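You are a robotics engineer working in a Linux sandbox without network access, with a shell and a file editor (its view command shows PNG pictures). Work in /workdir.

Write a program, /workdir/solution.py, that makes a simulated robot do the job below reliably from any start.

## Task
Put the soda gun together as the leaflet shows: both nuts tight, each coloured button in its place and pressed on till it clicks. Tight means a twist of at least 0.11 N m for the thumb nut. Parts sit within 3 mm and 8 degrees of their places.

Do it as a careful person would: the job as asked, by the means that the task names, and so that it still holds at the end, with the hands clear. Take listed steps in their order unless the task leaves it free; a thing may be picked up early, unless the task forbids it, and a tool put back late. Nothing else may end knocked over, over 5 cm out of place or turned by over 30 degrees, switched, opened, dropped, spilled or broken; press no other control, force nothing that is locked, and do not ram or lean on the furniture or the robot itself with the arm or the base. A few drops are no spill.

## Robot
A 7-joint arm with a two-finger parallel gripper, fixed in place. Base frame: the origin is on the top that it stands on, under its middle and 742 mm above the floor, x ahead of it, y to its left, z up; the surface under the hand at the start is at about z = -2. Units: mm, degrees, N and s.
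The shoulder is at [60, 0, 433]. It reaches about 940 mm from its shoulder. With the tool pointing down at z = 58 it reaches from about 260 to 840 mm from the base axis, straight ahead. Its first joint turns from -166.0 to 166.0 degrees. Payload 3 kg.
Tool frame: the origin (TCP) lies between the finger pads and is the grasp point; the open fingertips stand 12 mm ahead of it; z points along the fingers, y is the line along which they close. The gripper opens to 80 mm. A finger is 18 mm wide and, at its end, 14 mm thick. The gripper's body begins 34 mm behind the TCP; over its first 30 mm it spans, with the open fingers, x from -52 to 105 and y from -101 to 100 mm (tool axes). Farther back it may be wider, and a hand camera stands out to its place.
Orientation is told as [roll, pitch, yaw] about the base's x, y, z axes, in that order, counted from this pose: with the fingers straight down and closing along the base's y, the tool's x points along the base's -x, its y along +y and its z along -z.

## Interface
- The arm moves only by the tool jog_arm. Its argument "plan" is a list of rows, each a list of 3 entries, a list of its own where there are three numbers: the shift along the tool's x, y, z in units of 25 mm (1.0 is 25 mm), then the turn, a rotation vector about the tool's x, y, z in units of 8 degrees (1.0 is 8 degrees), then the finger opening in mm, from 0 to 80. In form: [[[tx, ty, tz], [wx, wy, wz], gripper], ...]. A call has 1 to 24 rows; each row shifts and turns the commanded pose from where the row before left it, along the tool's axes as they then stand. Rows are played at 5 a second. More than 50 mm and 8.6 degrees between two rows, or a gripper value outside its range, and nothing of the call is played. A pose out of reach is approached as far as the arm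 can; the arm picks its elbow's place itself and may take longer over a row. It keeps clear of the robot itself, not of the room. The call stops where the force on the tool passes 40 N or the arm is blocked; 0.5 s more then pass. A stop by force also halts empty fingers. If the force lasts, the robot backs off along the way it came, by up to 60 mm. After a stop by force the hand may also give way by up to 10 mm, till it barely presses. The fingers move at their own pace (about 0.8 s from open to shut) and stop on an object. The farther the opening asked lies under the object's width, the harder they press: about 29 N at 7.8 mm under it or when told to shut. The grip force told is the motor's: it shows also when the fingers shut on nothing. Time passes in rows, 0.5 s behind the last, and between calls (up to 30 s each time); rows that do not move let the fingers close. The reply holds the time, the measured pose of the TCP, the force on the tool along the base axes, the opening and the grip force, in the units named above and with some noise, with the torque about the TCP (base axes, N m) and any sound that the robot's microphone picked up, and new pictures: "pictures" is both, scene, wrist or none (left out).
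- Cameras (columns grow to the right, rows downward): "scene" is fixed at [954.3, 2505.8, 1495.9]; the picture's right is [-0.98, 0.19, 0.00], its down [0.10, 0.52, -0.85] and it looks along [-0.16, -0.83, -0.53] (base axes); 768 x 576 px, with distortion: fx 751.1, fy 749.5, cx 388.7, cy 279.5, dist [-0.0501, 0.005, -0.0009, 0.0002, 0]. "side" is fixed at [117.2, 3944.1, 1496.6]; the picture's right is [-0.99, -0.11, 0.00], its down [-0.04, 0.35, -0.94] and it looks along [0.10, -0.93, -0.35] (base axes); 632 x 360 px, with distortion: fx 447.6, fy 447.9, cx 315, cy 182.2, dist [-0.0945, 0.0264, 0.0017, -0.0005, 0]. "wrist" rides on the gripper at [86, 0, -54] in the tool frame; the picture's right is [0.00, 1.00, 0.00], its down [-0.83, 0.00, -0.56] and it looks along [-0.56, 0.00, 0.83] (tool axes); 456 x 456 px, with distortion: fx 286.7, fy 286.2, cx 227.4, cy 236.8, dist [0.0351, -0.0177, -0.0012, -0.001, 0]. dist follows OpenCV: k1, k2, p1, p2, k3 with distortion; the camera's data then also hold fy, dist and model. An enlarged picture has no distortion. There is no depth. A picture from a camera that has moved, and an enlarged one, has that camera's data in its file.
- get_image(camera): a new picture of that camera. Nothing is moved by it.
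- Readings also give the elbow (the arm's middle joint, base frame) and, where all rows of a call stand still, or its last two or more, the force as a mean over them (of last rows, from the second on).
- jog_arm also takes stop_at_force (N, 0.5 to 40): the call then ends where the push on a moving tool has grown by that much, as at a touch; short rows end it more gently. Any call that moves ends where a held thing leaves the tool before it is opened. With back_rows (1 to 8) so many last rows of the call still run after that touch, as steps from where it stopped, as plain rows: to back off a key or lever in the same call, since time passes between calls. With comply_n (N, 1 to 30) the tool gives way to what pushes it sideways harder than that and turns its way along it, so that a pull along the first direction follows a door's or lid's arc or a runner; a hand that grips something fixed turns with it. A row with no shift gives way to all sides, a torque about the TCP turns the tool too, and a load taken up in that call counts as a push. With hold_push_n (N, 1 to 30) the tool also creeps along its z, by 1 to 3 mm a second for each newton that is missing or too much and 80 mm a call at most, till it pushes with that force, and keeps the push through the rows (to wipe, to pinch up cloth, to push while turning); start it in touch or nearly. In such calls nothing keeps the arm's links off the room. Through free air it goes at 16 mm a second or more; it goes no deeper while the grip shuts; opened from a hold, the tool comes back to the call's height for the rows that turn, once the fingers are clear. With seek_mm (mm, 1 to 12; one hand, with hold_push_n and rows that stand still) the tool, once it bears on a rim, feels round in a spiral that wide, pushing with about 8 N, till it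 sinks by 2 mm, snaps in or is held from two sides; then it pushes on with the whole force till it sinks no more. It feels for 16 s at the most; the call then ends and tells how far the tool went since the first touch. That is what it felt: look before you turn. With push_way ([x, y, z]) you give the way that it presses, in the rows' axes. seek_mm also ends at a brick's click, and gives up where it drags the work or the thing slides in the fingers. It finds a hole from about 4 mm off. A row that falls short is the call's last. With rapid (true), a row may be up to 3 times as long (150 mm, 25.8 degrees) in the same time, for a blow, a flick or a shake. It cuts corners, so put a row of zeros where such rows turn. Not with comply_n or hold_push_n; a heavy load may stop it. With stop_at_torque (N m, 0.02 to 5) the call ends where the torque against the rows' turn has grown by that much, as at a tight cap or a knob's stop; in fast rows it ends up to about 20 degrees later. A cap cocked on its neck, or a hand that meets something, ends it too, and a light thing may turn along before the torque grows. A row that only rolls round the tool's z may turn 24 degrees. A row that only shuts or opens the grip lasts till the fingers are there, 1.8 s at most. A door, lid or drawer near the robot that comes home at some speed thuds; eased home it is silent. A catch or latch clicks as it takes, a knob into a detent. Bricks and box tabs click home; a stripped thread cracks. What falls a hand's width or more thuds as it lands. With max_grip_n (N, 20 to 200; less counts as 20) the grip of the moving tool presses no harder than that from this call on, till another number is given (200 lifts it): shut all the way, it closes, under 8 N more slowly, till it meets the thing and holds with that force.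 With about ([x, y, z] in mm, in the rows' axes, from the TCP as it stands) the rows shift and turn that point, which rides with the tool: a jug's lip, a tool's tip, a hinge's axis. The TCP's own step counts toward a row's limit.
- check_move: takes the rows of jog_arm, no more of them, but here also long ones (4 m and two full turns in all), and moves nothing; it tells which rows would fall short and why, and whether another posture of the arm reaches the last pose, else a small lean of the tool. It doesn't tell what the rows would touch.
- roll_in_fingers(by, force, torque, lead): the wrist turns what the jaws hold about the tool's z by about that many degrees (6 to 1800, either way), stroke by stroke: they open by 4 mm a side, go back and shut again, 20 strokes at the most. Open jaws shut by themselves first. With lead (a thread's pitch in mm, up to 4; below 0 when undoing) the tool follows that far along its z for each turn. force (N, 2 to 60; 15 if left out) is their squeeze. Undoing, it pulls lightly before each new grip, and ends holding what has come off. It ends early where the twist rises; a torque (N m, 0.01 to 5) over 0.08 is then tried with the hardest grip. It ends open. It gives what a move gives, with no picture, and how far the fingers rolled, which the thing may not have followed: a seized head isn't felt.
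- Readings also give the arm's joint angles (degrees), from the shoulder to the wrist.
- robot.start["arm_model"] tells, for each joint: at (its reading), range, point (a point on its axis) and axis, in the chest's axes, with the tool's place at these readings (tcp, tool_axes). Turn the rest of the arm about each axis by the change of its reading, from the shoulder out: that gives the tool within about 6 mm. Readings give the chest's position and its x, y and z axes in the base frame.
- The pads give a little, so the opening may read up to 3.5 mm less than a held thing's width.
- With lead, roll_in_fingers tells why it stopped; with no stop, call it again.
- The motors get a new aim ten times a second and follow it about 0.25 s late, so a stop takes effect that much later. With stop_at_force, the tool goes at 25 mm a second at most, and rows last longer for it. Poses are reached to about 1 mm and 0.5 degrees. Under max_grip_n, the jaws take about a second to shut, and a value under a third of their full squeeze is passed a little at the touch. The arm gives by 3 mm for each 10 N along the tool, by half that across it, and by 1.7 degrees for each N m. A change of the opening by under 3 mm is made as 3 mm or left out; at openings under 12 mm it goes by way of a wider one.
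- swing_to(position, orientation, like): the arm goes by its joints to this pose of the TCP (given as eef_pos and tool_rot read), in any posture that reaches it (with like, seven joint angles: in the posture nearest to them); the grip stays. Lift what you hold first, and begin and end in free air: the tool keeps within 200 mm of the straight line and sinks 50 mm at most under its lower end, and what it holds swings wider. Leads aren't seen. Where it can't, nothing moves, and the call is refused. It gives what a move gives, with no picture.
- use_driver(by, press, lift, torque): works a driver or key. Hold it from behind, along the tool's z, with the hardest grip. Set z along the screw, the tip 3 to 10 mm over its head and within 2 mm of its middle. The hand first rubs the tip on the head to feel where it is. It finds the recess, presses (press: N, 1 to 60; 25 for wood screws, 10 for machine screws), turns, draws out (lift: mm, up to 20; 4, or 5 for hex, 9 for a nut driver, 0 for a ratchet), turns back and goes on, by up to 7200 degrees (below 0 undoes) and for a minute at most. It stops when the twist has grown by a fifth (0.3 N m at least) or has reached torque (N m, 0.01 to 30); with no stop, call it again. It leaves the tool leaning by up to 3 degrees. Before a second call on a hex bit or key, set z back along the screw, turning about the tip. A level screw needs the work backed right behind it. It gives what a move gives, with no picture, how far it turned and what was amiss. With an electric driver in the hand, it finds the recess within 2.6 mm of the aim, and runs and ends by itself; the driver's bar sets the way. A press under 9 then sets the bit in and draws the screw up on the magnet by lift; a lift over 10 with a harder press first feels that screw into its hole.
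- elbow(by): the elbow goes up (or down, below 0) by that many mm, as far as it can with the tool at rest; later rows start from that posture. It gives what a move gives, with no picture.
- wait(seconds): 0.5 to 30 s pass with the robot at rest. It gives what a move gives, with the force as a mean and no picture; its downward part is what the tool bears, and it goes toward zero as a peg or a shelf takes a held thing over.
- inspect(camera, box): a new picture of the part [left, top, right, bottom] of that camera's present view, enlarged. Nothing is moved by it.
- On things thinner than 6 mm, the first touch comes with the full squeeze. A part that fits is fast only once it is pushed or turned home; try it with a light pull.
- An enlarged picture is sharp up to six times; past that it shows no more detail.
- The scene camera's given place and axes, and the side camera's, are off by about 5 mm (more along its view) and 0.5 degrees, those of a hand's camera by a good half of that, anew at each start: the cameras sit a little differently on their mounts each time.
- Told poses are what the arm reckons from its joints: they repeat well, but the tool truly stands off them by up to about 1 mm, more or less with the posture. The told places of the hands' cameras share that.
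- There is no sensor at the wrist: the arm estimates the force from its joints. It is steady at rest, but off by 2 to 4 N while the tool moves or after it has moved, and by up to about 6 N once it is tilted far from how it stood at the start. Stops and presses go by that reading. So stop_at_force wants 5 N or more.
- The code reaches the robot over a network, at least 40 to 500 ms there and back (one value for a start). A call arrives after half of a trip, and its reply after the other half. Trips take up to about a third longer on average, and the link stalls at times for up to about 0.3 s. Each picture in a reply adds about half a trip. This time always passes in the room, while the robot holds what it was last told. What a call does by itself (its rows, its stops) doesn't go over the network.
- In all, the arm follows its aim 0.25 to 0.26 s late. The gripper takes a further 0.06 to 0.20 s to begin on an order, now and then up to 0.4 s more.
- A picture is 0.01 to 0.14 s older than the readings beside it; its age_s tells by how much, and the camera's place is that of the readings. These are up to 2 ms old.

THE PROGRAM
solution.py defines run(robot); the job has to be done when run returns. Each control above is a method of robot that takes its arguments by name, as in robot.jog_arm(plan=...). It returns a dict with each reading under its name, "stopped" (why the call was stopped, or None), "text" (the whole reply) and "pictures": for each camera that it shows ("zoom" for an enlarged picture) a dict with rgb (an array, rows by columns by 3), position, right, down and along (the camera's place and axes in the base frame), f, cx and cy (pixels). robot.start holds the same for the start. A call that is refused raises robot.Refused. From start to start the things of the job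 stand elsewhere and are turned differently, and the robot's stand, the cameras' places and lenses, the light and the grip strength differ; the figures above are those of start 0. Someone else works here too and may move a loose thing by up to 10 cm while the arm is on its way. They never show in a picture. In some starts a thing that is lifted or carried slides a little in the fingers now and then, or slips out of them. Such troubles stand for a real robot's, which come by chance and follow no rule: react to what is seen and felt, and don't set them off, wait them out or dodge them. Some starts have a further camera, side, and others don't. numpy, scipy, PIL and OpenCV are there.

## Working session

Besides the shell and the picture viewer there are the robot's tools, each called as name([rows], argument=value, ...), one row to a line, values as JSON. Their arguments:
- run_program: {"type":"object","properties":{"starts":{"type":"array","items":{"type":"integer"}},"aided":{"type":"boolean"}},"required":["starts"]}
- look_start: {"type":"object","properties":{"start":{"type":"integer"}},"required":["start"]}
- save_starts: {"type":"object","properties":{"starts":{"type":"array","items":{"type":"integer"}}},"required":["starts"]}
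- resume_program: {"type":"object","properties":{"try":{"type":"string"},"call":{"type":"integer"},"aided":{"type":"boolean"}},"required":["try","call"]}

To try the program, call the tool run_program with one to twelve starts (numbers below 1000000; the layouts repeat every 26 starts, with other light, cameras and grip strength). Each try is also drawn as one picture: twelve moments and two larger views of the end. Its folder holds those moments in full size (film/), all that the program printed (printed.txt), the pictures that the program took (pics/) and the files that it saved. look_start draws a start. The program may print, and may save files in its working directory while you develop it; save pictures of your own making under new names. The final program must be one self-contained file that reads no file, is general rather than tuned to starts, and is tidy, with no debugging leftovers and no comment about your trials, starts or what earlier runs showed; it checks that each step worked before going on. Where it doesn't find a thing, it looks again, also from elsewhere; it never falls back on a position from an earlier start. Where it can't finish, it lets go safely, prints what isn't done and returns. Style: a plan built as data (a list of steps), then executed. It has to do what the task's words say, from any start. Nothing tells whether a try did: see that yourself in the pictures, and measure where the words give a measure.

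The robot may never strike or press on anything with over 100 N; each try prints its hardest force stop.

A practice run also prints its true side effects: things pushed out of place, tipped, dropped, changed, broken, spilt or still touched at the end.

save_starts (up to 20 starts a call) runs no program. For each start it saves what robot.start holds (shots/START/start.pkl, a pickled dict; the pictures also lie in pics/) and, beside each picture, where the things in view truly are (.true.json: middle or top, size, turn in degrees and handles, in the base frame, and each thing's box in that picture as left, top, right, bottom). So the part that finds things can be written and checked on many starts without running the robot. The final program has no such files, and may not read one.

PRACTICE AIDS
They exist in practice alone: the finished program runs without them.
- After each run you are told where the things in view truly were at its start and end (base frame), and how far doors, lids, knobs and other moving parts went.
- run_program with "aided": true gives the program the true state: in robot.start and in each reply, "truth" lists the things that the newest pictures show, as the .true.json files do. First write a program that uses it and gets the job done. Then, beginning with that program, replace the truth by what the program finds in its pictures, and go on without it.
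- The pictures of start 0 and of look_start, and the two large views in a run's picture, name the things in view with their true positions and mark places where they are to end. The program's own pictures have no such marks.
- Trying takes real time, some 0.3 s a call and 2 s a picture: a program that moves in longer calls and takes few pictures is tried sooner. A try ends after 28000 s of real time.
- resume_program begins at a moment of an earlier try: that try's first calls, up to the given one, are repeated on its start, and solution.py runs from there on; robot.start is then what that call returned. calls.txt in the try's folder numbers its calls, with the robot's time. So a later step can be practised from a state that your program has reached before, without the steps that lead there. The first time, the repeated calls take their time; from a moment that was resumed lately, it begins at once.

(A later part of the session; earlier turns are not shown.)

```bash
cd /workdir && cat src/70_bench.py src/80_scout.py
```

```text
# ---------------------------------------------------------------- getting about

PALM_SKIN = np.concatenate([solid.skin(12) for solid in PALM])
# Ever wider ways round: least height, least and greatest radius, share of the tilt that is kept.
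DETOURS = ((0, 0, 999, 1), (120, 0, 999, 1), (160, 330, 740, 1), (200, 380, 680, 1),
           (230, 400, 640, 0), (400, 430, 620, 0))


@lru_cache(maxsize=None)
def finger_skin(opening):
    return np.concatenate([solid.skin(5) for solid in fingers(opening)])


def free_sight(point, eyes, solids):
    """How far the lines from the eyes to the point stay from the solids."""
    rays = point + np.geomspace(14, 300, 30)[:, None] * unit(eyes - point)[..., None, :]
    return clearance(rays, solids).min(-1)


class Bench:
    """What is known to stand where."""

    def __init__(self, gun):
        self.gun = gun
        self.table = Frame(gun.origin - GUN_HEIGHT * Z, gun.yaw)
        self.screens = STAND + gun.solids(GUN_BODY)
        self.furniture = self.table.solids([box((-400, 400), (-500, -230), (0, 300))])
        self.low_things = gun.solids(GUN_FITTINGS)
        self.ledges = gun.solids([BASE_PLATE, GUN_HEAD])
        self.plate_rest, self.loose, self.fitted = [], [], []

    def floor(self, points):
        """The height of the table, or of the highest flat thing, under the points."""
        heights = np.full(points.shape[:-1], self.table.origin[2])
        for ledge in self.ledges + [part.solids[0] for part in self.fitted if part.kind is PLATE]:
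            local = (points - ledge.middle) @ ledge.axes
            over = (np.abs(local) < ledge.half)[..., :2].all(-1) & (local[..., 2] > -ledge.half[2])
            heights = np.where(over, heights.clip(ledge.middle[2] + ledge.half[2]), heights)
        return heights

    def add(self, part):
        """Notes a loose part; where the plate is first seen, its rest is under it."""
        self.loose.append(part)
        if part.kind is PLATE and not self.plate_rest:
            self.plate_rest = [solid.moved(part.middle, part.axes) for solid in PLATE_REST]

    def missing(self):
        """The kinds of which not every part is accounted for."""
        known = [part.kind for part in self.loose + self.fitted]
        return [kind for kind in KINDS if known.count(kind) < kind.count]

    @property
    def large_things(self):
        return self.screens + self.furniture

    def obstacles(self, but=None):
        parts = [solid for part in self.loose + self.fitted if part is not but
                 for solid in part.solids]
        return self.large_things + self.low_things + self.plate_rest + parts

    def taken(self, kind):
        """Where no loose part of that kind can be; the plate may lie across small things."""
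        return self.large_things if kind is PLATE else self.obstacles()


class Pilot:
    """Chooses poses that are clear and within reach, and takes the hand there."""

    def __init__(self, arm, bench):
        self.arm, self.bench = arm, bench
        self.held = None  # the part between the fingers, in the tool's frame

    def open_wide(self):
        if self.held:
            raise Trouble(f"the {self.held.kind.name} is still in the hand")
        if self.arm.width < 75:
            self.arm.grip(80)

    def hand_room(self, place, axes, obstacles, opening, load=None):
        """How far the hand and its load stay from the obstacles, in each of its places."""
        def placed(points):
            return place[:, None] + points @ axes.transpose(0, 2, 1)

        palm, pads = placed(PALM_SKIN), placed(finger_skin(round(opening)))
        top = self.bench.table.origin[2]
        gaps = [clearance(palm, obstacles, 30) - 2, clearance(pads, obstacles, 30),
                palm[..., 2] - top - 2, 6 * (pads[..., 2] - top)]
        if load:
            gaps.append(clearance(placed(load.skin), obstacles, 30) + 6)
        return np.concatenate(gaps, 1).min(1)

    def room_along(self, path, *conditions):
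        """The least of that along straight lines through poses; the last is checked first."""
        def room(poses):
            return self.hand_room(poses[:, :3], hand_axes(*poses[:, 3:].T), *conditions).min()

        at_end = room(path[-1:])
        return at_end if at_end < 0.5 or len(path) == 1 else room(stations(path, 9))

    def arm_room(self, postures):
        """How far wrist and forearm stay from the table and the large things, in each posture."""
        place, axes, pivots, hinges = self.arm.linkage.frames(postures)
        pointing, wrist, elbow = axes[..., 2], pivots[:, 5], pivots[:, 3]
        links = np.concatenate([np.linspace(place - 137 * pointing, place - 247 * pointing, 4),
                                np.linspace(wrist, elbow, 6),
                                [wrist + 45 * hinges[:, 5], wrist - 45 * hinges[:, 5]]])
        gaps = clearance(links, self.bench.large_things)
        return np.minimum(gaps, links[..., 2] - self.bench.table.origin[2]).min(0) - 58

    def posture_for(self, path):
        """The best posture at the path's first pose from which the arm can follow it, or None."""
        linkage, rated = self.arm.linkage, []
        ends = linkage.postures_for(path[-1])
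        if len(ends):
            rooms = self.arm_room(ends)
            costs = linkage.discomfort(ends) + 3 * (20 - rooms).clip(0)
            rated = [ends[index] for index in costs.argsort() if rooms[index] > 0]
        starts = (start for end in rated for start in linkage.solve(path[0], end[None])
                  if np.abs(start - end).max() < 40 and self.arm_room(start[None])[0] > 0)
        return next(starts, None)

    def route(self, goal, last, detours):
        """Postures that lead to the goal and its posture, by the first detour that is clear."""
        arm, top = self.arm, self.bench.table.origin[2]
        obstacles = self.bench.obstacles() + [box((-2e3, 2e3), (-2e3, 2e3), (top - 200, top + 40))]

        def rooms(postures):
            place, axes, _, _ = arm.linkage.frames(postures)
            hand = self.hand_room(place, axes, obstacles, arm.width, self.held)
            return np.array([hand.min(), self.arm_room(postures).min()])

        ends = np.array([arm.joints, last])
        ample = np.minimum(20, rooms(ends) - 1)
        scant = ample - np.abs(ample) / 2
        for needed, (height, near, far, lean) in product((ample, scant), detours):
            over = np.array([arm.pose, goal]) * [1, 1, 1, 1, lean]
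            offsets = over[:, :2] - SHOULDER[:2]
            radii = norm(offsets, axis=1, keepdims=True).clip(near, far)
            over[:, :2] = SHOULDER[:2] + radii * unit(offsets)
            over[:, 2] = over[:, 2].clip(top + height)
            stops = [stop for pose, end in zip(over, ends)
                     for stop in arm.linkage.solve(pose, end[None]) if np.abs(stop - end).max() > 1]
            if (rooms(stations([ends[0], *stops, last], 2 / LEVERS)) >= needed).all():
                return [*stops, last]
        return []

    def approach(self, paths, costs, room):
        """Goes to the first pose of the best of the paths, and gives that path's index.

        room(index) tells how many mm a path has to spare; the fewer, the more it costs.
        """
        costs = (costs + strain(paths.reshape(-1, 5)).reshape(len(paths), -1).max(1)
                 + np.abs(wrap(paths[:, 0, 3] - self.arm.pose[3])) / 200)
        queue = sorted((cost, True, index) for index, cost in enumerate(costs) if np.isfinite(cost))
        failed, refusals = np.zeros((0, 5)), 0
        while queue and len(failed) < 150:
            cost, unchecked, index = heapq.heappop(queue)
            path = paths[index]
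            if (np.abs(failed - path[-1]) < [12, 12, 12, 1, 1]).all(1).any():
                continue
            if unchecked:
                spare = room(index)
                if spare > 0.5:
                    heapq.heappush(queue, (cost + max(20 / spare - 2, 0), False, index))
                continue
            posture = self.posture_for(path)
            detours = DETOURS[refusals % len(DETOURS):]
            stops = [] if posture is None else self.route(path[0], posture, detours)
            if not all(map(self.arm.swing, stops)):
                refusals += 1
            elif stops and (len(path) == 1 or self.arm.can_follow(path[1:])):
                return index
            failed = np.r_[failed, path[-1:]]
        raise NoWay("no clear way was found")

    def visit(self, poses, costs):
        """Takes the open hand to the best of the poses that are well above the table."""
        obstacles, top = self.bench.obstacles(), self.bench.table.origin[2]
        self.open_wide()
        self.approach(poses[:, None], np.where(poses[:, 2] > top + 70, costs, np.inf),
                      lambda index: self.room_along(poses[[index]], obstacles, 80) - 10)

    def look(self, point, radius, distance, others=(), side=None):
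        """A slanting picture of the point, from another direction than the other shots."""
        farther, yaws, tilts = choices((0, 60, 130, 230), range(0, 360, 15), range(-20, 31, 10))
        poses = view_poses(point, distance + farther, yaws, tilts)
        eyes = eyes_at(poses)
        ways = unit(eyes - point)
        hidden = (18 - free_sight(point, eyes, self.bench.large_things)).clip(0)
        costs = farther / 100 + np.abs(tilts) / 15 + hidden / 2
        for shot in others:
            costs += 8 * (0.7 - norm(ways - unit(shot.eye - point), axis=1)).clip(0)
        if side is not None:
            costs -= 4 * ways @ side
        self.visit(poses, costs)
        return self.snapshot(point, radius)

    def snapshot(self, point, radius):
        """A picture from here, with all ruled out that stands before the point."""
        shot = self.arm.shoot(point, radius)
        ray = point + np.outer((0, 10), unit(shot.eye - point))
        return shot.hide([solid for solid in self.bench.screens
                          if radius > 100 or np.diff(solid.distance(ray))[0] < 0])


# ---------------------------------------------------------------- looking about

COLOURS = {"yellow": (180, 150, 55), "orange": (170, 95, 45), "blue": (55, 75, 150),
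           "red": (140, 48, 45), "white": (170, 168, 180), "green": (52, 105, 70)}


@dataclass(frozen=True)
class Search:
    """Tiles to picture: their middles in the table's frame, their half size, and from how far."""
    tiles: list
    half: tuple
    distance: float


WHOLE_TABLE = Search([(x, y, 0) for row, y in enumerate((-150, 30, 210))
                      for x in (-365, -135, 95, 325)[::(-1) ** row]], (118, 93), 380)
BY_THE_GUN = Search([(x * side - 60, 45 * side, 0) for side in (1, -1) for x in (-110, 0, 110)],
                    (60, 50), 230)
ON_THE_GUN = Search([(0, 0, GUN_HEIGHT)], (70, 30), 230)


def sight_gun(arm):
    """Looks round from high up till the gun is seen; gives its rough frame and a close picture."""
    def swing_to_any(poses):
        postures = np.concatenate([arm.linkage.postures_for(pose) for pose in poses])
        if len(postures):
            arm.swing(postures[arm.linkage.discomfort(postures).round(-1).argmin()])

    arm.opening = 80.0
    arm.move(np.r_[arm.place[:2], max(arm.place[2], 430), arm.pose[3:]])
    first = bearing(arm.place - SHOULDER) + 20
    for way in sorted((25, -45, 80), key=lambda angle: abs(angle - first)) + [50, -10, -80]:
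        swing_to_any([np.r_[SHOULDER + 430 * heading(way), way, 24]])
        gun = spot_gun(arm.shoot(), GUN_HEIGHT - 4)
        if gun:
            swing_to_any(view_poses(gun.origin, distance, bearing(gun.origin - SHOULDER), 30)
                         for distance in (400, 460, 340))
            shot = arm.shoot(gun.origin, 110)
            gun = spot_gun(shot, gun.origin[2])
        if gun:
            return max((Frame(gun.origin, gun.yaw + half) for half in (0, 180)),
                       key=lambda frame: label_contrast(shot, frame)), shot
    raise Trouble("the gun was not found")


def measure_gun(arm):
    """Circles the gun, to learn both where it is and how the camera sits on the hand."""
    gun, shot = sight_gun(arm)
    pilot, shots, way = Pilot(arm, Bench(gun)), [shot], bearing(gun.origin - SHOULDER)
    changes = choices((0, -40, -80), (0, -15, 15), (0, -10, 10, 20))
    for view in ((260, 0, 0), (170, 0, 30), (150, -75, 0), (160, 5, -15), (150, 85, 0),
                 (160, 165, -15), (180, 165, 25), (260, 100, 0)):
        distances, yaws, tilts = (changes.T + view).T
        pilot.visit(view_poses(gun.origin, distances, way + yaws, tilts),
                    [0.1, 0.3, 0.4] @ np.abs(changes))
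        shots.append(arm.shoot(gun.origin, 60))
    arm.mount, gun = fit_mount(shots, gun)
    return gun


class Scout:
    """Finds what stands on the table."""

    def __init__(self, pilot):
        self.pilot, self.bench = pilot, pilot.bench
        self.last_seen = []  # parts that were lost from sight, as they were last known
        self.sweeps = 0

    def map_furniture(self):
        table, shots = self.bench.table, []
        for x, y in ((-150, -210), (130, -210), (220, -20)):
            shots.append(self.pilot.look(table.at([x, y, 0]), 330, 500, side=table.along(Y) / 2))
        self.bench.furniture = spot_leaflet(shots, table)
        racks = spot_rack(shots, table)
        self.bench.low_things += racks
        self.bench.ledges += racks

    def sweep(self, search):
        """Pictures each tile from two sides; gives what may be missing parts."""
        table = self.bench.table
        side = heading(table.yaw + 90 + 50 * self.sweeps)
        self.sweeps += 1
        tiles = [(point, []) for point in table.at(search.tiles)]
        for way in (1, -1):
            for point, shots in tiles[::way]:
                offset = (point - SHOULDER) * [1, 1, 0]
                excess = norm(offset) - np.clip(norm(offset), 200, 830)
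                aim, radius = point + 10 * Z - excess * unit(offset), max(search.half) + 30
                with suppress(NoWay):
                    shots.append(self.pilot.look(aim, radius, search.distance, shots, way * side))
        return [part for point, shots in tiles if shots
                for part in recognise(shots, Frame(point, table.yaw), search.half,
                                      self.bench.missing(), self.bench)]

    def examine(self, guess):
        """Looks closely from two sides, or three in doubt; notes and tells if a part is there."""
        shots = []

        def look():
            radius = guess.kind.radius
            shots.append(self.pilot.look(guess.middle, 38 + radius, 165 + radius, shots))
            return shots[-1]

        area = Frame(np.r_[guess.middle[:2], self.bench.floor(guess.middle)], 0)
        kinds, reach = ([PLATE], 45) if guess.kind is PLATE else ([VALVE, NUT, BUTTON], 20)
        for part in recognise([look(), look()], area, (reach, reach), kinds, self.bench)[:1]:
            if (part.kind in self.bench.missing() and part.score > GOOD
                    and (part.score > CERTAIN or slide(part, look()).score > FAIR)):
                part = right_way_up(part, shots) if part.kind is BUTTON and part.stance else part
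                self.bench.add(replace(part, colour=colour_round(part.middle, 3, shots)))
                return True
        return False

    def follow_up(self, guesses):
        """Examines the likeliest guesses, till several in a row have come to nothing."""
        misses = []
        for guess in sorted(guesses, key=lambda part: -part.score):
            if (len(misses) < 6 and guess.score > FAINT and guess.kind in self.bench.missing()
                    and guess.keeps_off(self.bench.taken(guess.kind))
                    and all(norm(guess.middle - miss) > 14 for miss in misses)):
                misses.append(guess.middle)
                with suppress(NoWay):
                    if self.examine(guess):
                        misses.clear()

    def take_stock(self):
        """Searches for the missing parts: where they were, round there, then everywhere."""
        lost, self.last_seen = self.last_seen, []
        self.follow_up(lost)
        places = [self.bench.table.local(part.middle) * [1, 1, 0] for part in lost]
        nearby = Search(places, (130, 130), 380)
        for search in (nearby, WHOLE_TABLE, BY_THE_GUN, ON_THE_GUN):
            if self.bench.missing() and search.tiles:
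                self.follow_up(self.sweep(search))

    def lose(self, part, shift=0):
        """Notes that the part is not where it was thought to be, but perhaps shifted from there."""
        if part in self.bench.loose:
            self.bench.loose.remove(part)
        middle = np.r_[part.middle[:2], self.bench.floor(part.middle) + 10] + shift
        self.last_seen.append(replace(part, middle=middle, score=1.0))

    def known(self, kind, colour):
        """The loose parts of that kind; of buttons, the one of that colour."""
        parts = [part for part in self.bench.loose if part.kind is kind]
        if not (colour and parts):
            return parts
        buttons = parts + [part for part in self.bench.fitted if part.kind is kind]
        hues = hue([part.colour for part in buttons])
        gaps = norm(hues[:, None] - hue(list(COLOURS.values())), axis=2)
        wanted = list(COLOURS).index(colour)
        return [buttons[index] for index, match in zip(*linear_sum_assignment(gaps ** 2))
                if match == wanted and gaps[index, match] < 0.65 and index < len(parts)]

    def find(self, kind, colour):
        """The same, after a search if one is needed."""
        if kind in self.bench.missing():
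            self.take_stock()
        if not self.known(kind, colour):
            for doubtful in self.known(kind, None):
                self.lose(doubtful)
            raise Trouble(f"the {kind.name} was not found")
        return self.known(kind, colour)
```

```bash
cd /workdir && cat src/85_handler.py
```

```text
# ---------------------------------------------------------------- picking up and putting down

GRIP_TILTS = (0, 15, -15, 28, -28, 38, 45, 52)
REST_TILTS = (-28, 52)  # at which the hand can set a part on the table
# Ways out of a grip: first backward and upward by these, then straight up.
WAYS_OUT = np.array([(0, 25), (22, 22), (35, 4)])
# What it costs to hold a part so that it is upright at that tilt; the dear ones need a second grip.
LEAN_COSTS = ((-180, 60), (-128, 36), (-48, 30), (-38, 6), (-28, 0), (55, 0), (75, 8), (85, 30),
              (152, 30), (180, 60))
# For each opening, where across the fingertips a part can be pressed to draw it; the best first.
FINGERTIPS = {0: (0, -10, 10), 80: (-47, 47, -43, 43, -51, 51)}
LIFT = 55.0
TOUCH = 7.0


def upright_tilt(axis):
    """The hand's tilt at which an axis, given in the tool's frame, points up."""
    return np.degrees(np.arctan2(axis[..., 0], -axis[..., 2]))


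def rest_tilt(held):
    """The hand's tilt for setting the part down: on its foot if it will stand, else on its side."""
    tilt = upright_tilt(held.axis)
    if abs(tilt - tilt.clip(*REST_TILTS)) > 65 * held.kind.radius / held.kind.height:
        tilt -= 90 * np.sign(tilt)
    return tilt.clip(*REST_TILTS)


def grip_yaws(part):
    """The yaws at which the fingers can close on the part, and by how much each is askew to it."""
    if part.stance and part.kind is not PLATE:
        return choices(range(0, 360, 10), [0])
    turns, skews = choices((0, 180), (0, -20, 20, -40, 40) if part.kind is VALVE else [0])
    return bearing(part.axes[:, 0] if part.stance else part.axis) + turns + skews, np.abs(skews)


def grips(part):
    """All ways to take the part: the paths down to it, the openings for them, and their costs."""
    kind, headings = part.kind, np.transpose(grip_yaws(part))
    asides = range(-55, 56, 11) if kind is PLATE else (0, -5, 5)
    hold, facing, way, tilts, aside, margin = choices(
        range(len(kind.holds)), range(len(headings)), range(len(WAYS_OUT)),
        GRIP_TILTS, asides, (18, 7)).astype(int)
    (low, high, width), (yaws, skews) = np.array(kind.holds)[hold].T, headings[facing].T
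    forward = heading(yaws)
    if part.stance:
        tips = part.at((low + 2.5 if part.stance > 0 else high - 2.5)[:, None])
        sideways = heading(yaws + 90)
        tips[:, 2] -= aside * (forward @ part.axis) + width / 2 * np.abs(sideways @ part.axis)
    else:
        tips = part.at((0.4 * low + 0.6 * high)[:, None]) + (2 - kind.radius) * Z
    axes = hand_axes(yaws, tilts)
    pads = tips + np.outer(9 * np.abs(axes[:, 2]).sum(1), Z) + aside[:, None] * forward
    backward, upward = WAYS_OUT[way].T
    back = (backward * np.sign(tilts + 1))[:, None] * forward
    poses = poses_for(pads, 3 * Z, yaws, tilts)
    near = shifted(poses, back + np.outer(upward, Z))
    paths = np.stack([shifted(poses, back + LIFT * Z), near, poses], 1)
    costs = (3 * hold + np.abs(tilts) / 8 + np.abs(aside) / 2 + 1.5 * way + 1.5 * (margin < 10)
             + 3 * skews + 3 * (kind is BUTTON) * (tilts != 0)
             + np.interp(upright_tilt(part.axis @ axes), *zip(*LEAN_COSTS)))
    return paths, width + margin + skews / 2, costs


def squeezed(held):
    """A part in the tool's frame, once the pads have centred it and, if it is round, squared it."""
    skew = 0 if held.kind is PLATE else np.degrees(np.arcsin(held.axis[1]))
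    return held.nudged(np.r_[-held.middle[1] * Y, skew * unit(np.cross(Y, held.axis))])


class Handler:
    """Takes parts from the table, and lowers them on to things."""

    def __init__(self, pilot, scout):
        self.pilot, self.scout, self.arm, self.bench = pilot, scout, pilot.arm, pilot.bench
        self.way_out, self.clear_height = [], None  # back to free air: through these poses, then up
        self.attempts = np.zeros((0, 5))  # the poses at which grips missed and drags ended

    def repeats(self, poses, distance, angle):
        """How many of the earlier attempts were within that distance and angle of each pose."""
        gaps = poses[:, None] - self.attempts
        turns = np.abs(wrap(2 * gaps[..., 3])) / 2
        return ((norm(gaps[..., :3], axis=2) <= distance) & (turns <= angle)).sum(1)

    def pick(self, part):
        """Takes the part, after a last look at it from above the grip."""
        arm, pilot = self.arm, self.pilot
        paths, openings, costs = grips(part)
        costs[self.repeats(paths[:, -1], 20, 12) > 1] = np.inf
        obstacles = self.bench.obstacles(but=part)
        hidden = free_sight(part.middle, eyes_at(paths[:, 0]), obstacles) < 6

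        def room(index):
            load = part.relative_to(paths[index, -1, :3], hand_axes(*paths[index, -1, 3:]))
            return pilot.room_along(paths[index], obstacles, openings[index], load)

        pilot.open_wide()
        index = pilot.approach(paths, costs + 3 * hidden, room)
        seen = part if hidden[index] else self.look_again(part)
        self.bench.loose.remove(part)
        hover, near, pose = shifted(paths[index], seen.middle - part.middle)
        self.way_out, self.clear_height = [near], hover[2]
        try:
            arm.grip(openings[index])
            arm.move(near, shifted(pose, 3 * unit(near - pose)[:3]), stop_at_force=12)
            arm.move(pose, step=1.5, stop_at_force=12)
            held = seen.relative_to(arm.place, arm.axes)
            arm.grip(0)
            if not any(-4 < arm.width - width < 1.5 for _, _, width in part.kind.holds):
                raise Trouble(f"the fingers missed the {part.kind.name}")
        except Trouble:
            self.attempts = np.r_[self.attempts, [pose]]
            self.scout.lose(seen)
            arm.grip(openings[index])
            raise
        pilot.held = squeezed(held)
        self.rise()

    def drag_costs(self, part, shifts):
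        """Low for short shifts that give the fingers room; infinite where the way is blocked."""
        obstacles, (paths, openings, _) = self.bench.obstacles(but=part), grips(part)
        poses = np.unique(paths[paths[:, -1, 4] == 0, -1], axis=0)
        poses, costs = poses[::len(poses) // 60 + 1], []
        for shift in shifts:
            gaps = clearance(part.skin + np.linspace(0, shift, 6)[:, None], obstacles)
            rooms = self.pilot.hand_room(poses[:, :3] + shift, hand_axes(*poses[:, 3:].T),
                                         obstacles, openings[0])
            blocked = (gaps < gaps[0].clip(max=0) - 2).any()
            costs.append(np.inf if blocked else norm(shift) / 8 - 2 * min(rooms.max(), 5))
        return np.array(costs)

    def drag(self, part, opening):
        """Draws a part that cannot be gripped toward open ground, with a fingertip on its top."""
        arm, obstacles = self.arm, self.bench.obstacles(but=part)
        lengths, ways = choices((16, 30, 44), range(0, 360, 30))
        shifts = lengths[:, None] * heading(ways + grip_yaws(part)[0][0])
        which, yaws, aside, spot = choices(range(len(shifts)), range(0, 360, 15), (0, -5, 5),
                                           range(len(FINGERTIPS[opening]))).astype(int)
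        costs = self.drag_costs(part, shifts)[which] + np.abs(aside) / 4 + spot
        top = part.middle + (part.kind.height / 2 if part.stance else part.kind.radius) * Z
        tips = np.c_[aside, np.take(FINGERTIPS[opening], spot), np.full(len(yaws), 12)]
        poses = poses_for(top, tips, yaws, 0 * yaws)
        paths = np.stack([shifted(poses, LIFT * Z), poses, shifted(poses, shifts[which])], 1)
        arm.grip(opening)
        index = self.pilot.approach(
            paths, costs + 15 * self.repeats(paths[:, -1], 25, 90),
            lambda index: self.pilot.room_along(paths[index], obstacles, opening))
        hover, pose, end = paths[index]
        shift = shifts[which[index]]
        self.attempts = np.r_[self.attempts, [end]]
        self.scout.lose(part, shift / 2)
        self.clear_height = hover[2]
        arm.move(shifted(pose, 9 * Z), stop_at_force=12)
        arm.go(shifted(pose, -6 * Z), step=0.6, stop_at_force=5)
        if arm.place[2] > pose[2] + 6:
            raise Trouble(f"something is in the way of the {part.kind.name}")
        arm.move(shifted(arm.pose, shift - 1.5 * Z), step=3, stop_at_force=20)
        self.rise()

    def look_again(self, part):
        """The part as it is seen from here; it is given up as lost if it has gone."""
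        shot = self.pilot.snapshot(part.middle, 22 + part.kind.radius)
        seen = refine(slide(part, shot, 3, Z), [shot], ON_TABLE[:3], (1, 0.5))
        if seen.score < FAIR or norm(seen.middle - part.middle) > 3:
            self.scout.lose(part)
            raise Trouble(f"the {part.kind.name} is no longer where it was")
        return seen

    def check_grip(self):
        """Looks how the held part sits between the fingers."""
        arm = self.arm
        part = self.pilot.held.moved(arm.place, arm.axes)
        shot = arm.shoot(part.middle, 20 + part.kind.radius)
        closing, still = arm.axes[:, 1], np.zeros(3)
        freedom = np.array([np.r_[np.cross(closing, Z), still], np.r_[closing / 2, still],
                            np.r_[still, 2 * closing], np.r_[2 * Z, still]])
        seen = refine(part, [shot], freedom[:3])
        best = seen.score + 0.1
        for lean in range(-40, 41, 8):
            slid = slide(part.nudged(np.r_[still, lean * closing]), shot, 12)
            slid = refine(slid, [shot], freedom, (0.7, 0.4))
            if slid.score - abs(lean) / 150 > best:
                seen, best = slid, slid.score - abs(lean) / 150
        if seen.score < FAINT:
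            raise Trouble(f"the {part.kind.name} does not sit well in the fingers")
        self.pilot.held = seen.relative_to(arm.place, arm.axes)

    def carry(self, targets, yaws, tilt, opening, costs=0):
        """Brings the held part's middle above the best of the targets, and gives that target."""
        held, obstacles = self.pilot.held, self.bench.obstacles()
        poses = poses_for(targets, held.middle, yaws, np.full(len(yaws), tilt))
        paths = np.stack([shifted(poses, LIFT * Z), poses], 1)
        return targets[self.pilot.approach(
            paths, costs, lambda index: self.pilot.room_along(paths[index], obstacles, opening))]

    def lower(self, target, tilt, free, depth):
        """Lowers the held part: quickly till free mm above the target, then feeling its way."""
        arm = self.arm
        pose = poses_for(target, self.pilot.held.middle, bearing(arm.aim_axes[:, 1]) - 90, tilt)
        self.clear_height = pose[2] + LIFT
        arm.move(shifted(pose, (free + 15) * Z), shifted(pose, (free + 2) * Z), step=12)
        arm.move(shifted(pose, free * Z), step=1.5)
        arm.go(shifted(pose, (free - depth) * Z), step=1.2, stop_at_force=TOUCH)

    def height_above(self, target):
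        return (self.arm.place + self.arm.axes @ self.pilot.held.middle - target)[2]

    def feel_in(self):
        """Feels round for the seat, with a part that bears on its rim."""
        self.arm.hold_still(3, hold_push_n=8, seek_mm=4, push_way=(-Z @ self.arm.axes).tolist())

    def let_go(self, opening):
        self.arm.grip(opening)
        self.pilot.held = None
        self.rise()

    def rise(self):
        """Takes the hand back into free air."""
        if self.clear_height is not None:
            poses = self.way_out or [np.r_[self.arm.aim_place, self.arm.pose[3:]]]
            self.way_out = []
            self.arm.move(*poses, np.r_[poses[-1][:2], self.clear_height, poses[-1][3:]], step=12)
            self.clear_height = None

    def set_down(self, tilt):
        """Puts the held part on a free spot of the table, from where it can be taken anew."""
        held, table, up = self.pilot.held, self.bench.table, hand_axes(0, tilt)[2]
        lowest = ((held.middle - finger_skin(0)) @ up).max() + 1.5
        height = max(lowest, abs(up @ held.axis) * held.kind.height / 2
                     + norm(np.cross(up, held.axis)) * held.kind.radius)
        xs, ys, yaws = choices(range(-360, 361, 40), range(-160, 241, 40), range(0, 360, 45))
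        spots = table.at(np.c_[xs, ys, np.full(len(xs), height)])
        obstacles = self.bench.obstacles()
        free = clearance(spots, obstacles, 200) - held.kind.radius
        cramped = 170 - clearance(spots + 70 * Z, self.bench.large_things, 170)
        awkward = np.abs(norm((spots - SHOULDER)[:, :2], axis=1) - 480)
        costs = (70 - free).clip(0) / 8 + cramped / 12 + np.hypot(xs, ys) / 150 + awkward / 70
        opening = self.arm.width + 20
        spot = self.carry(spots, yaws, tilt, opening, np.where(free > 25, costs, np.inf))
        self.lower(spot, tilt, 10, 10 + height - lowest)
        self.scout.lose(replace(held, middle=spot))
        self.let_go(opening)

    def put_back(self):
        """Lowers the held part on to whatever is below it, and lets it go there."""
        arm = self.arm
        self.clear_height = arm.place[2]
        arm.go(shifted(arm.pose, (self.bench.table.origin - arm.place) * Z), step=2,
               stop_at_force=TOUCH)
        self.scout.lose(self.pilot.held.moved(arm.place, arm.axes))
        self.let_go(arm.width + 10)

    def recover(self):
        """Gets the hand back into free air, and empties it."""
        self.arm.hold_still(2)
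        if self.pilot.held and self.arm.width < 4:
            self.scout.lose(self.pilot.held.moved(self.arm.place, self.arm.axes))
            self.pilot.held = None
        self.rise()
        if self.pilot.held:
            with suppress(Trouble):
                self.check_grip()
            for tilt in (rest_tilt(self.pilot.held), 0):
                with suppress(NoWay):
                    self.set_down(tilt)
                    return
            self.put_back()
```

```bash
cd /workdir && cat src/90_fitter.py
```

```text
# ---------------------------------------------------------------- putting the gun together

TIGHT = 0.11  # N m
PRESS = 33.0
TRIES = 12


@dataclass(frozen=True)
class Fitting:
    """How a kind of part goes on. Heights are counted from where the part ends up.

    entry: where it first meets the gun.
    release: down to where the fingers take it.
    caught: below which it is surely in or on its seat.
    rest: the most that is left once it is let go.
    """
    entry: float
    release: float
    caught: float
    rest: float
    opening: float


FITTINGS = {VALVE: Fitting(18, 8, 14, 3, 18), PLATE: Fitting(18, -2, 6, 2.5, 68),
            NUT: Fitting(9, 2, 7.6, 8.2, 27), BUTTON: Fitting(8, 0, 5, 4.5, 22)}


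@dataclass(frozen=True)
class Seat:
    """Where the foot of a part ends up, in the gun's frame."""
    kind: object
    foot: tuple
    colour: str = None


class Fitter:
    """The actions that the plan is made of. Each raises Trouble unless it is seen to work."""

    def __init__(self, robot):
        self.arm = Arm(robot)
        self.bench = self.pilot = self.scout = self.handler = None
        self.offered = {}  # the part that was last brought to each seat

    def find_gun(self):
        self.bench = Bench(measure_gun(self.arm))
        self.pilot = Pilot(self.arm, self.bench)
        self.scout = Scout(self.pilot)
        self.handler = Handler(self.pilot, self.scout)
        self.scout.map_furniture()

    def seated(self, seat):
        """The part as it is to end up."""
        return standing(seat.kind, self.bench.gun.at(seat.foot), self.bench.gun.yaw)

    def height_on(self, seat, limit):
        """How much too high the part on the seat is; infinite if none is seen there.

        As long as that seems to be over the limit, the seat is pictured from another side.
        """
        part = replace(self.seated(seat), sunk=-1 - seat.foot[2])
        top, radius = part.at(seat.kind.height), 18 + seat.kind.radius
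        shots, height = [], np.inf
        while height > limit and len(shots) < 3:
            shots.append(self.pilot.look(top, radius, 170, shots) if shots
                         else self.pilot.snapshot(top, radius))
            toward = unit(shots[-1].eye - top) * [1, 1, 0]
            seen = likeliest(slide(part.moved(lift * Z, np.eye(3)), shots[-1], 2, toward)
                             for lift in (0, 3, 6))
            if seen.score > FAIR and norm(toward) > 0.37:
                height = min(height, (seen.middle - part.middle)[2])
        return height

    def fetch(self, seat):
        """Takes a part for the seat, the one with most room round it first."""
        parts = self.scout.find(seat.kind, seat.colour)
        parts.sort(key=lambda one: -clearance(one.middle + 15 * Z, self.bench.obstacles(but=one)))
        for part in parts:
            with suppress(NoWay):
                self.handler.pick(part)
                return
        for opening, part in product(FINGERTIPS, parts):
            with suppress(NoWay):
                self.handler.drag(part, opening)
                raise Trouble(f"the {seat.kind.name} had to be drawn clear first")
        raise Trouble(f"the fingers cannot get at the {seat.kind.name}")

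    def offer(self, seat):
        """Lowers the held part on to its seat, and lets it go once it has caught."""
        handler, pilot, fitting = self.handler, self.pilot, FITTINGS[seat.kind]
        if abs(pilot.held.axis[1]) > 0.05 or norm(pilot.held.middle) > 30:
            raise Trouble(f"the {seat.kind.name} needs a better grip")
        target = self.seated(seat).middle
        yaws = self.bench.gun.yaw + np.arange(0, 360, 180 if seat.kind is PLATE else 7.5)
        handler.carry(np.tile(target + max(fitting.release, 0) * Z, (len(yaws), 1)), yaws,
                      upright_tilt(pilot.held.axis), fitting.opening)
        handler.check_grip()
        tilt = upright_tilt(pilot.held.axis)
        if abs(tilt - self.arm.pose[4]) > 12:
            raise Trouble(f"the {seat.kind.name} has turned in the fingers")
        self.offered[seat] = pilot.held
        handler.lower(target, tilt, fitting.entry + 4, fitting.entry + 4 - fitting.release)
        if handler.height_above(target) > fitting.caught:
            handler.feel_in()
        if handler.height_above(target) > fitting.caught:
            raise Trouble(f"the {seat.kind.name} did not go on")
        handler.let_go(fitting.opening)

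    def put_on(self, seat):
        """Fetches a part and puts it on its seat."""
        rest = FITTINGS[seat.kind].rest
        if seat not in self.offered or self.height_on(seat, rest) > rest:
            self.fetch(seat)
            self.offer(seat)
            if self.height_on(seat, rest) > rest:
                self.scout.lose(self.seated(seat))
                raise Trouble(f"the {seat.kind.name} is not on its seat")
        self.bench.fitted.append(replace(self.seated(seat), colour=self.offered[seat].colour))

    def reach_down(self, tips, opening):
        """Brings the upright fingers' tips down to that point, and gives their pose."""
        self.arm.grip(opening)
        yaws = self.arm.pose[3] + np.arange(0, 360, 15)
        poses = poses_for(tips, 12 * Z, yaws, 0 * yaws)
        paths = np.stack([shifted(poses, 45 * Z), poses], 1)
        solids = self.bench.large_things
        _, pose = paths[self.pilot.approach(
            paths, 0, lambda index: self.pilot.room_along(paths[index], solids, opening))]
        self.handler.clear_height = pose[2] + 45
        self.arm.move(shifted(pose, 14 * Z), step=12)
        self.arm.move(pose, step=3, stop_at_force=12)
        return pose

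    def run_down(self, seat):
        """Rolls the nut down its stud, till it is seen on the plate and the twist has risen."""
        firm, rest = False, FITTINGS[NUT].rest
        for _ in range(8):
            height = self.height_on(seat, 1.5 if firm else rest)
            if firm and height <= 1.5:
                return
            if height > rest:
                self.bench.fitted.pop()
                self.put_on(seat)
            self.reach_down(self.seated(seat).at(15 + np.clip(height, 0, 5) / 2), 32)
            firm = self.arm.roll(by=900, lead=0.8, torque=TIGHT + 0.03)
            self.handler.rise()
        raise Trouble("the nut does not go down")

    def tighten(self, seat):
        """Turns the nut on with the hardest grip till the fingers slip, then tries its twist."""
        arm = self.arm
        self.reach_down(self.seated(seat).at(14.2), 29)
        for _ in range(4):
            arm.twist(arm.linkage.low[6] + 65 - arm.joints[6])
            arm.grip(0)
            arm.twist(180)
            arm.grip(29)
        firm = arm.roll(by=360, force=40, torque=TIGHT + 0.015)
        self.handler.rise()
        if not firm:
            raise Trouble("the nut is not tight yet")

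    def press(self, seat):
        """Presses the button on with the shut fingers, and listens for its click."""
        self.arm.heard = ""
        pose = self.reach_down(self.seated(seat).at(BUTTON.height + 6), 0)
        self.arm.go(shifted(pose, -23 * Z), step=1.05, stop_at_force=PRESS)
        self.handler.rise()
        limit = 2.5 if "snap" in self.arm.heard or "click" in self.arm.heard else 0.8
        if self.height_on(seat, limit) > limit:
            raise Trouble("the button has not clicked home")

    def stand_clear(self):
        self.pilot.look(self.bench.gun.origin, 100, 330)

    def recover(self):
        if self.handler:
            self.handler.recover()


@dataclass(frozen=True)
class Step:
    name: str
    action: object
    arguments: tuple = ()


def make_plan():
    """The leaflet's steps, in its order."""
    valves = [Seat(VALVE, tuple(bore - 18 * Z)) for bore in BORES]
    nuts = [Seat(NUT, tuple(stud + 6 * Z)) for stud in STUDS]
    buttons = [Seat(BUTTON, tuple(bore + 10 * Z), colour) for bore, colour in zip(BORES, COLOURS)]
    plan = [Step("find the gun", Fitter.find_gun)]
    for number, seat in enumerate(valves, 1):
        plan += [Step(f"put in valve {number}", Fitter.put_on, (seat,))]
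    plan += [Step("put on the button plate", Fitter.put_on, (Seat(PLATE, (0, 0, 0)),))]
    for number, seat in enumerate(nuts, 1):
        plan += [Step(f"put on thumb nut {number}", Fitter.put_on, (seat,)),
                 Step(f"run down thumb nut {number}", Fitter.run_down, (seat,)),
                 Step(f"tighten thumb nut {number}", Fitter.tighten, (seat,))]
    for seat in buttons:
        plan += [Step(f"put on the {seat.colour} button", Fitter.put_on, (seat,)),
                 Step(f"press the {seat.colour} button home", Fitter.press, (seat,))]
    return plan + [Step("take the hand away", Fitter.stand_clear)]


def carry_out(step, fitter, setbacks):
    """Tries the step several times, and tells whether it was done."""
    for _ in range(TRIES):
        try:
            step.action(fitter, *step.arguments)
            return True
        except setbacks as setback:
            print(f"{step.name}: {setback}")
        for _ in range(3):
            with suppress(*setbacks):
                fitter.recover()
                break
    return False


def run(robot):
    fitter, plan = Fitter(robot), make_plan()
    for index, step in enumerate(plan):
        if not carry_out(step, fitter, (Trouble, robot.Refused)):
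            print("Not done: " + "; ".join(left.name for left in plan[index:]))
            return
    print("The soda gun is put together.")
```

```bash
cd /workdir && ls; d=$(ls -d */036_start222* 2>/dev/null | head -1); echo $d; ls $d; head -c 3000 $d/printed.txt; grep -n "#62[5-9] \|#63[0-9] " $d/printed.txt | cut -c1-400
```

```text
__pycache__
dev
pics
runs
shots
solution.py
src
start0
tmp
runs/036_start222
calls.txt
dbg.txt
extra.pkl
film
film.png
log.pkl
pics
printed.txt
solution.py
put on the button plate: injected drop
put on thumb nut 1: injected drop
put on thumb nut 2: injected drop
put on the yellow button: injected drop
put on the yellow button: the force on the tool passed its limit at 40 N (the readings are from after the stop); the commanded pose is now the measured one
The soda gun is put together.
```

```bash
cd /workdir && d=runs/036_start222; ls $d/film $d/pics | head -30; sed -n 625,634p $d/calls.txt | cut -c1-400; cat tmp/v2.py; ls tmp
```

```text
runs/036_start222/film:
00_0s.png
01_38s.png
02_95s.png
03_140s.png
04_233s.png
05_327s.png
06_502s.png
07_752s.png
08_1050s.png
09_1231s.png
10_1437s.png
11_1602s.png

runs/036_start222/pics:
000_scene.json
000_scene.png
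000_side.json
000_side.png
000_wrist.json
000_wrist.png
004_zoom.json
004_zoom.png
008_zoom.json
008_zoom.png
012_zoom.json
012_zoom.png
015_zoom.json
015_zoom.png
019_zoom.json
625 1212.7 s swing_to
626 1213.7 s wait
627 1213.8 s inspect
628 1216.0 s swing_to
629 1217.9 s swing_to
630 1218.9 s jog_arm
631 1220.1 s swing_to
632 1221.5 s swing_to
633 1223.3 s swing_to
634 1225.2 s swing_to
"""v2.py cols w RUN:idx ... pictures from several runs with the best logged fit"""
exec(open('/workdir/tmp/off.py').read())
def unpack(d): return Part(**dict(d,kind={k.name:k for k in KINDS}[d['kind']]))
ims=[];lab=[]
for a in sys.argv[3:]:
    run,idx=a.split('@'); S,ex,gun=load(run)
    for i in eval('list(np.r_[%s])'%idx):
        s=S[i]; im=bgr(s); sc=0
        if s.l.get('parts'):
            p=max((unpack(r) for _,r in s.l['parts']),key=lambda p:p.score); sc=p.score; dots(im,s,p.edges(s.eye)[0][::2])
        ims.append(im); lab.append('%s %d %s %.2f'%(run[9:],i,s.tag[:8],sc))
w=int(sys.argv[2]); mont(ims,'tmp/a.png',int(sys.argv[1]),(w,w),lab)
a.png
all.pkl
b.png
build.py
c.png
cg.py
col.py
corner.py
d.sh
df.npy
drop.py
dz.py
e1.py
e2.py
e3.py
e4.py
ed.py
g1.py
g2.py
g3.py
g4.py
g5.py
lay.pkl
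lf.py
lm.py
logmont.py
m1.py
m2.py
m3.py
m4.py
m5.py
mont.py
n1.py
n2.py
n3.py
n4.py
n5.py
n6.py
nut.py
nuts.pkl
o0.txt
o1.txt
o2.txt
obs.pkl
off.py
pl.pkl
pl.py
ref.py
ref2.py
s1.py
s2.py
s3.py
s4.py
s5.py
seg.sh
src_026
src_before_wrap
st.py
st2.py
sum.sh
swings.pkl
t.py
t1.py
t10.py
t11.py
t2.py
t3.py
t4.py
t5.py
t6.py
t7.py
t8.py
t9.py
v1.py
v2.py
wrap.txt
x.pkl
x1.py
```

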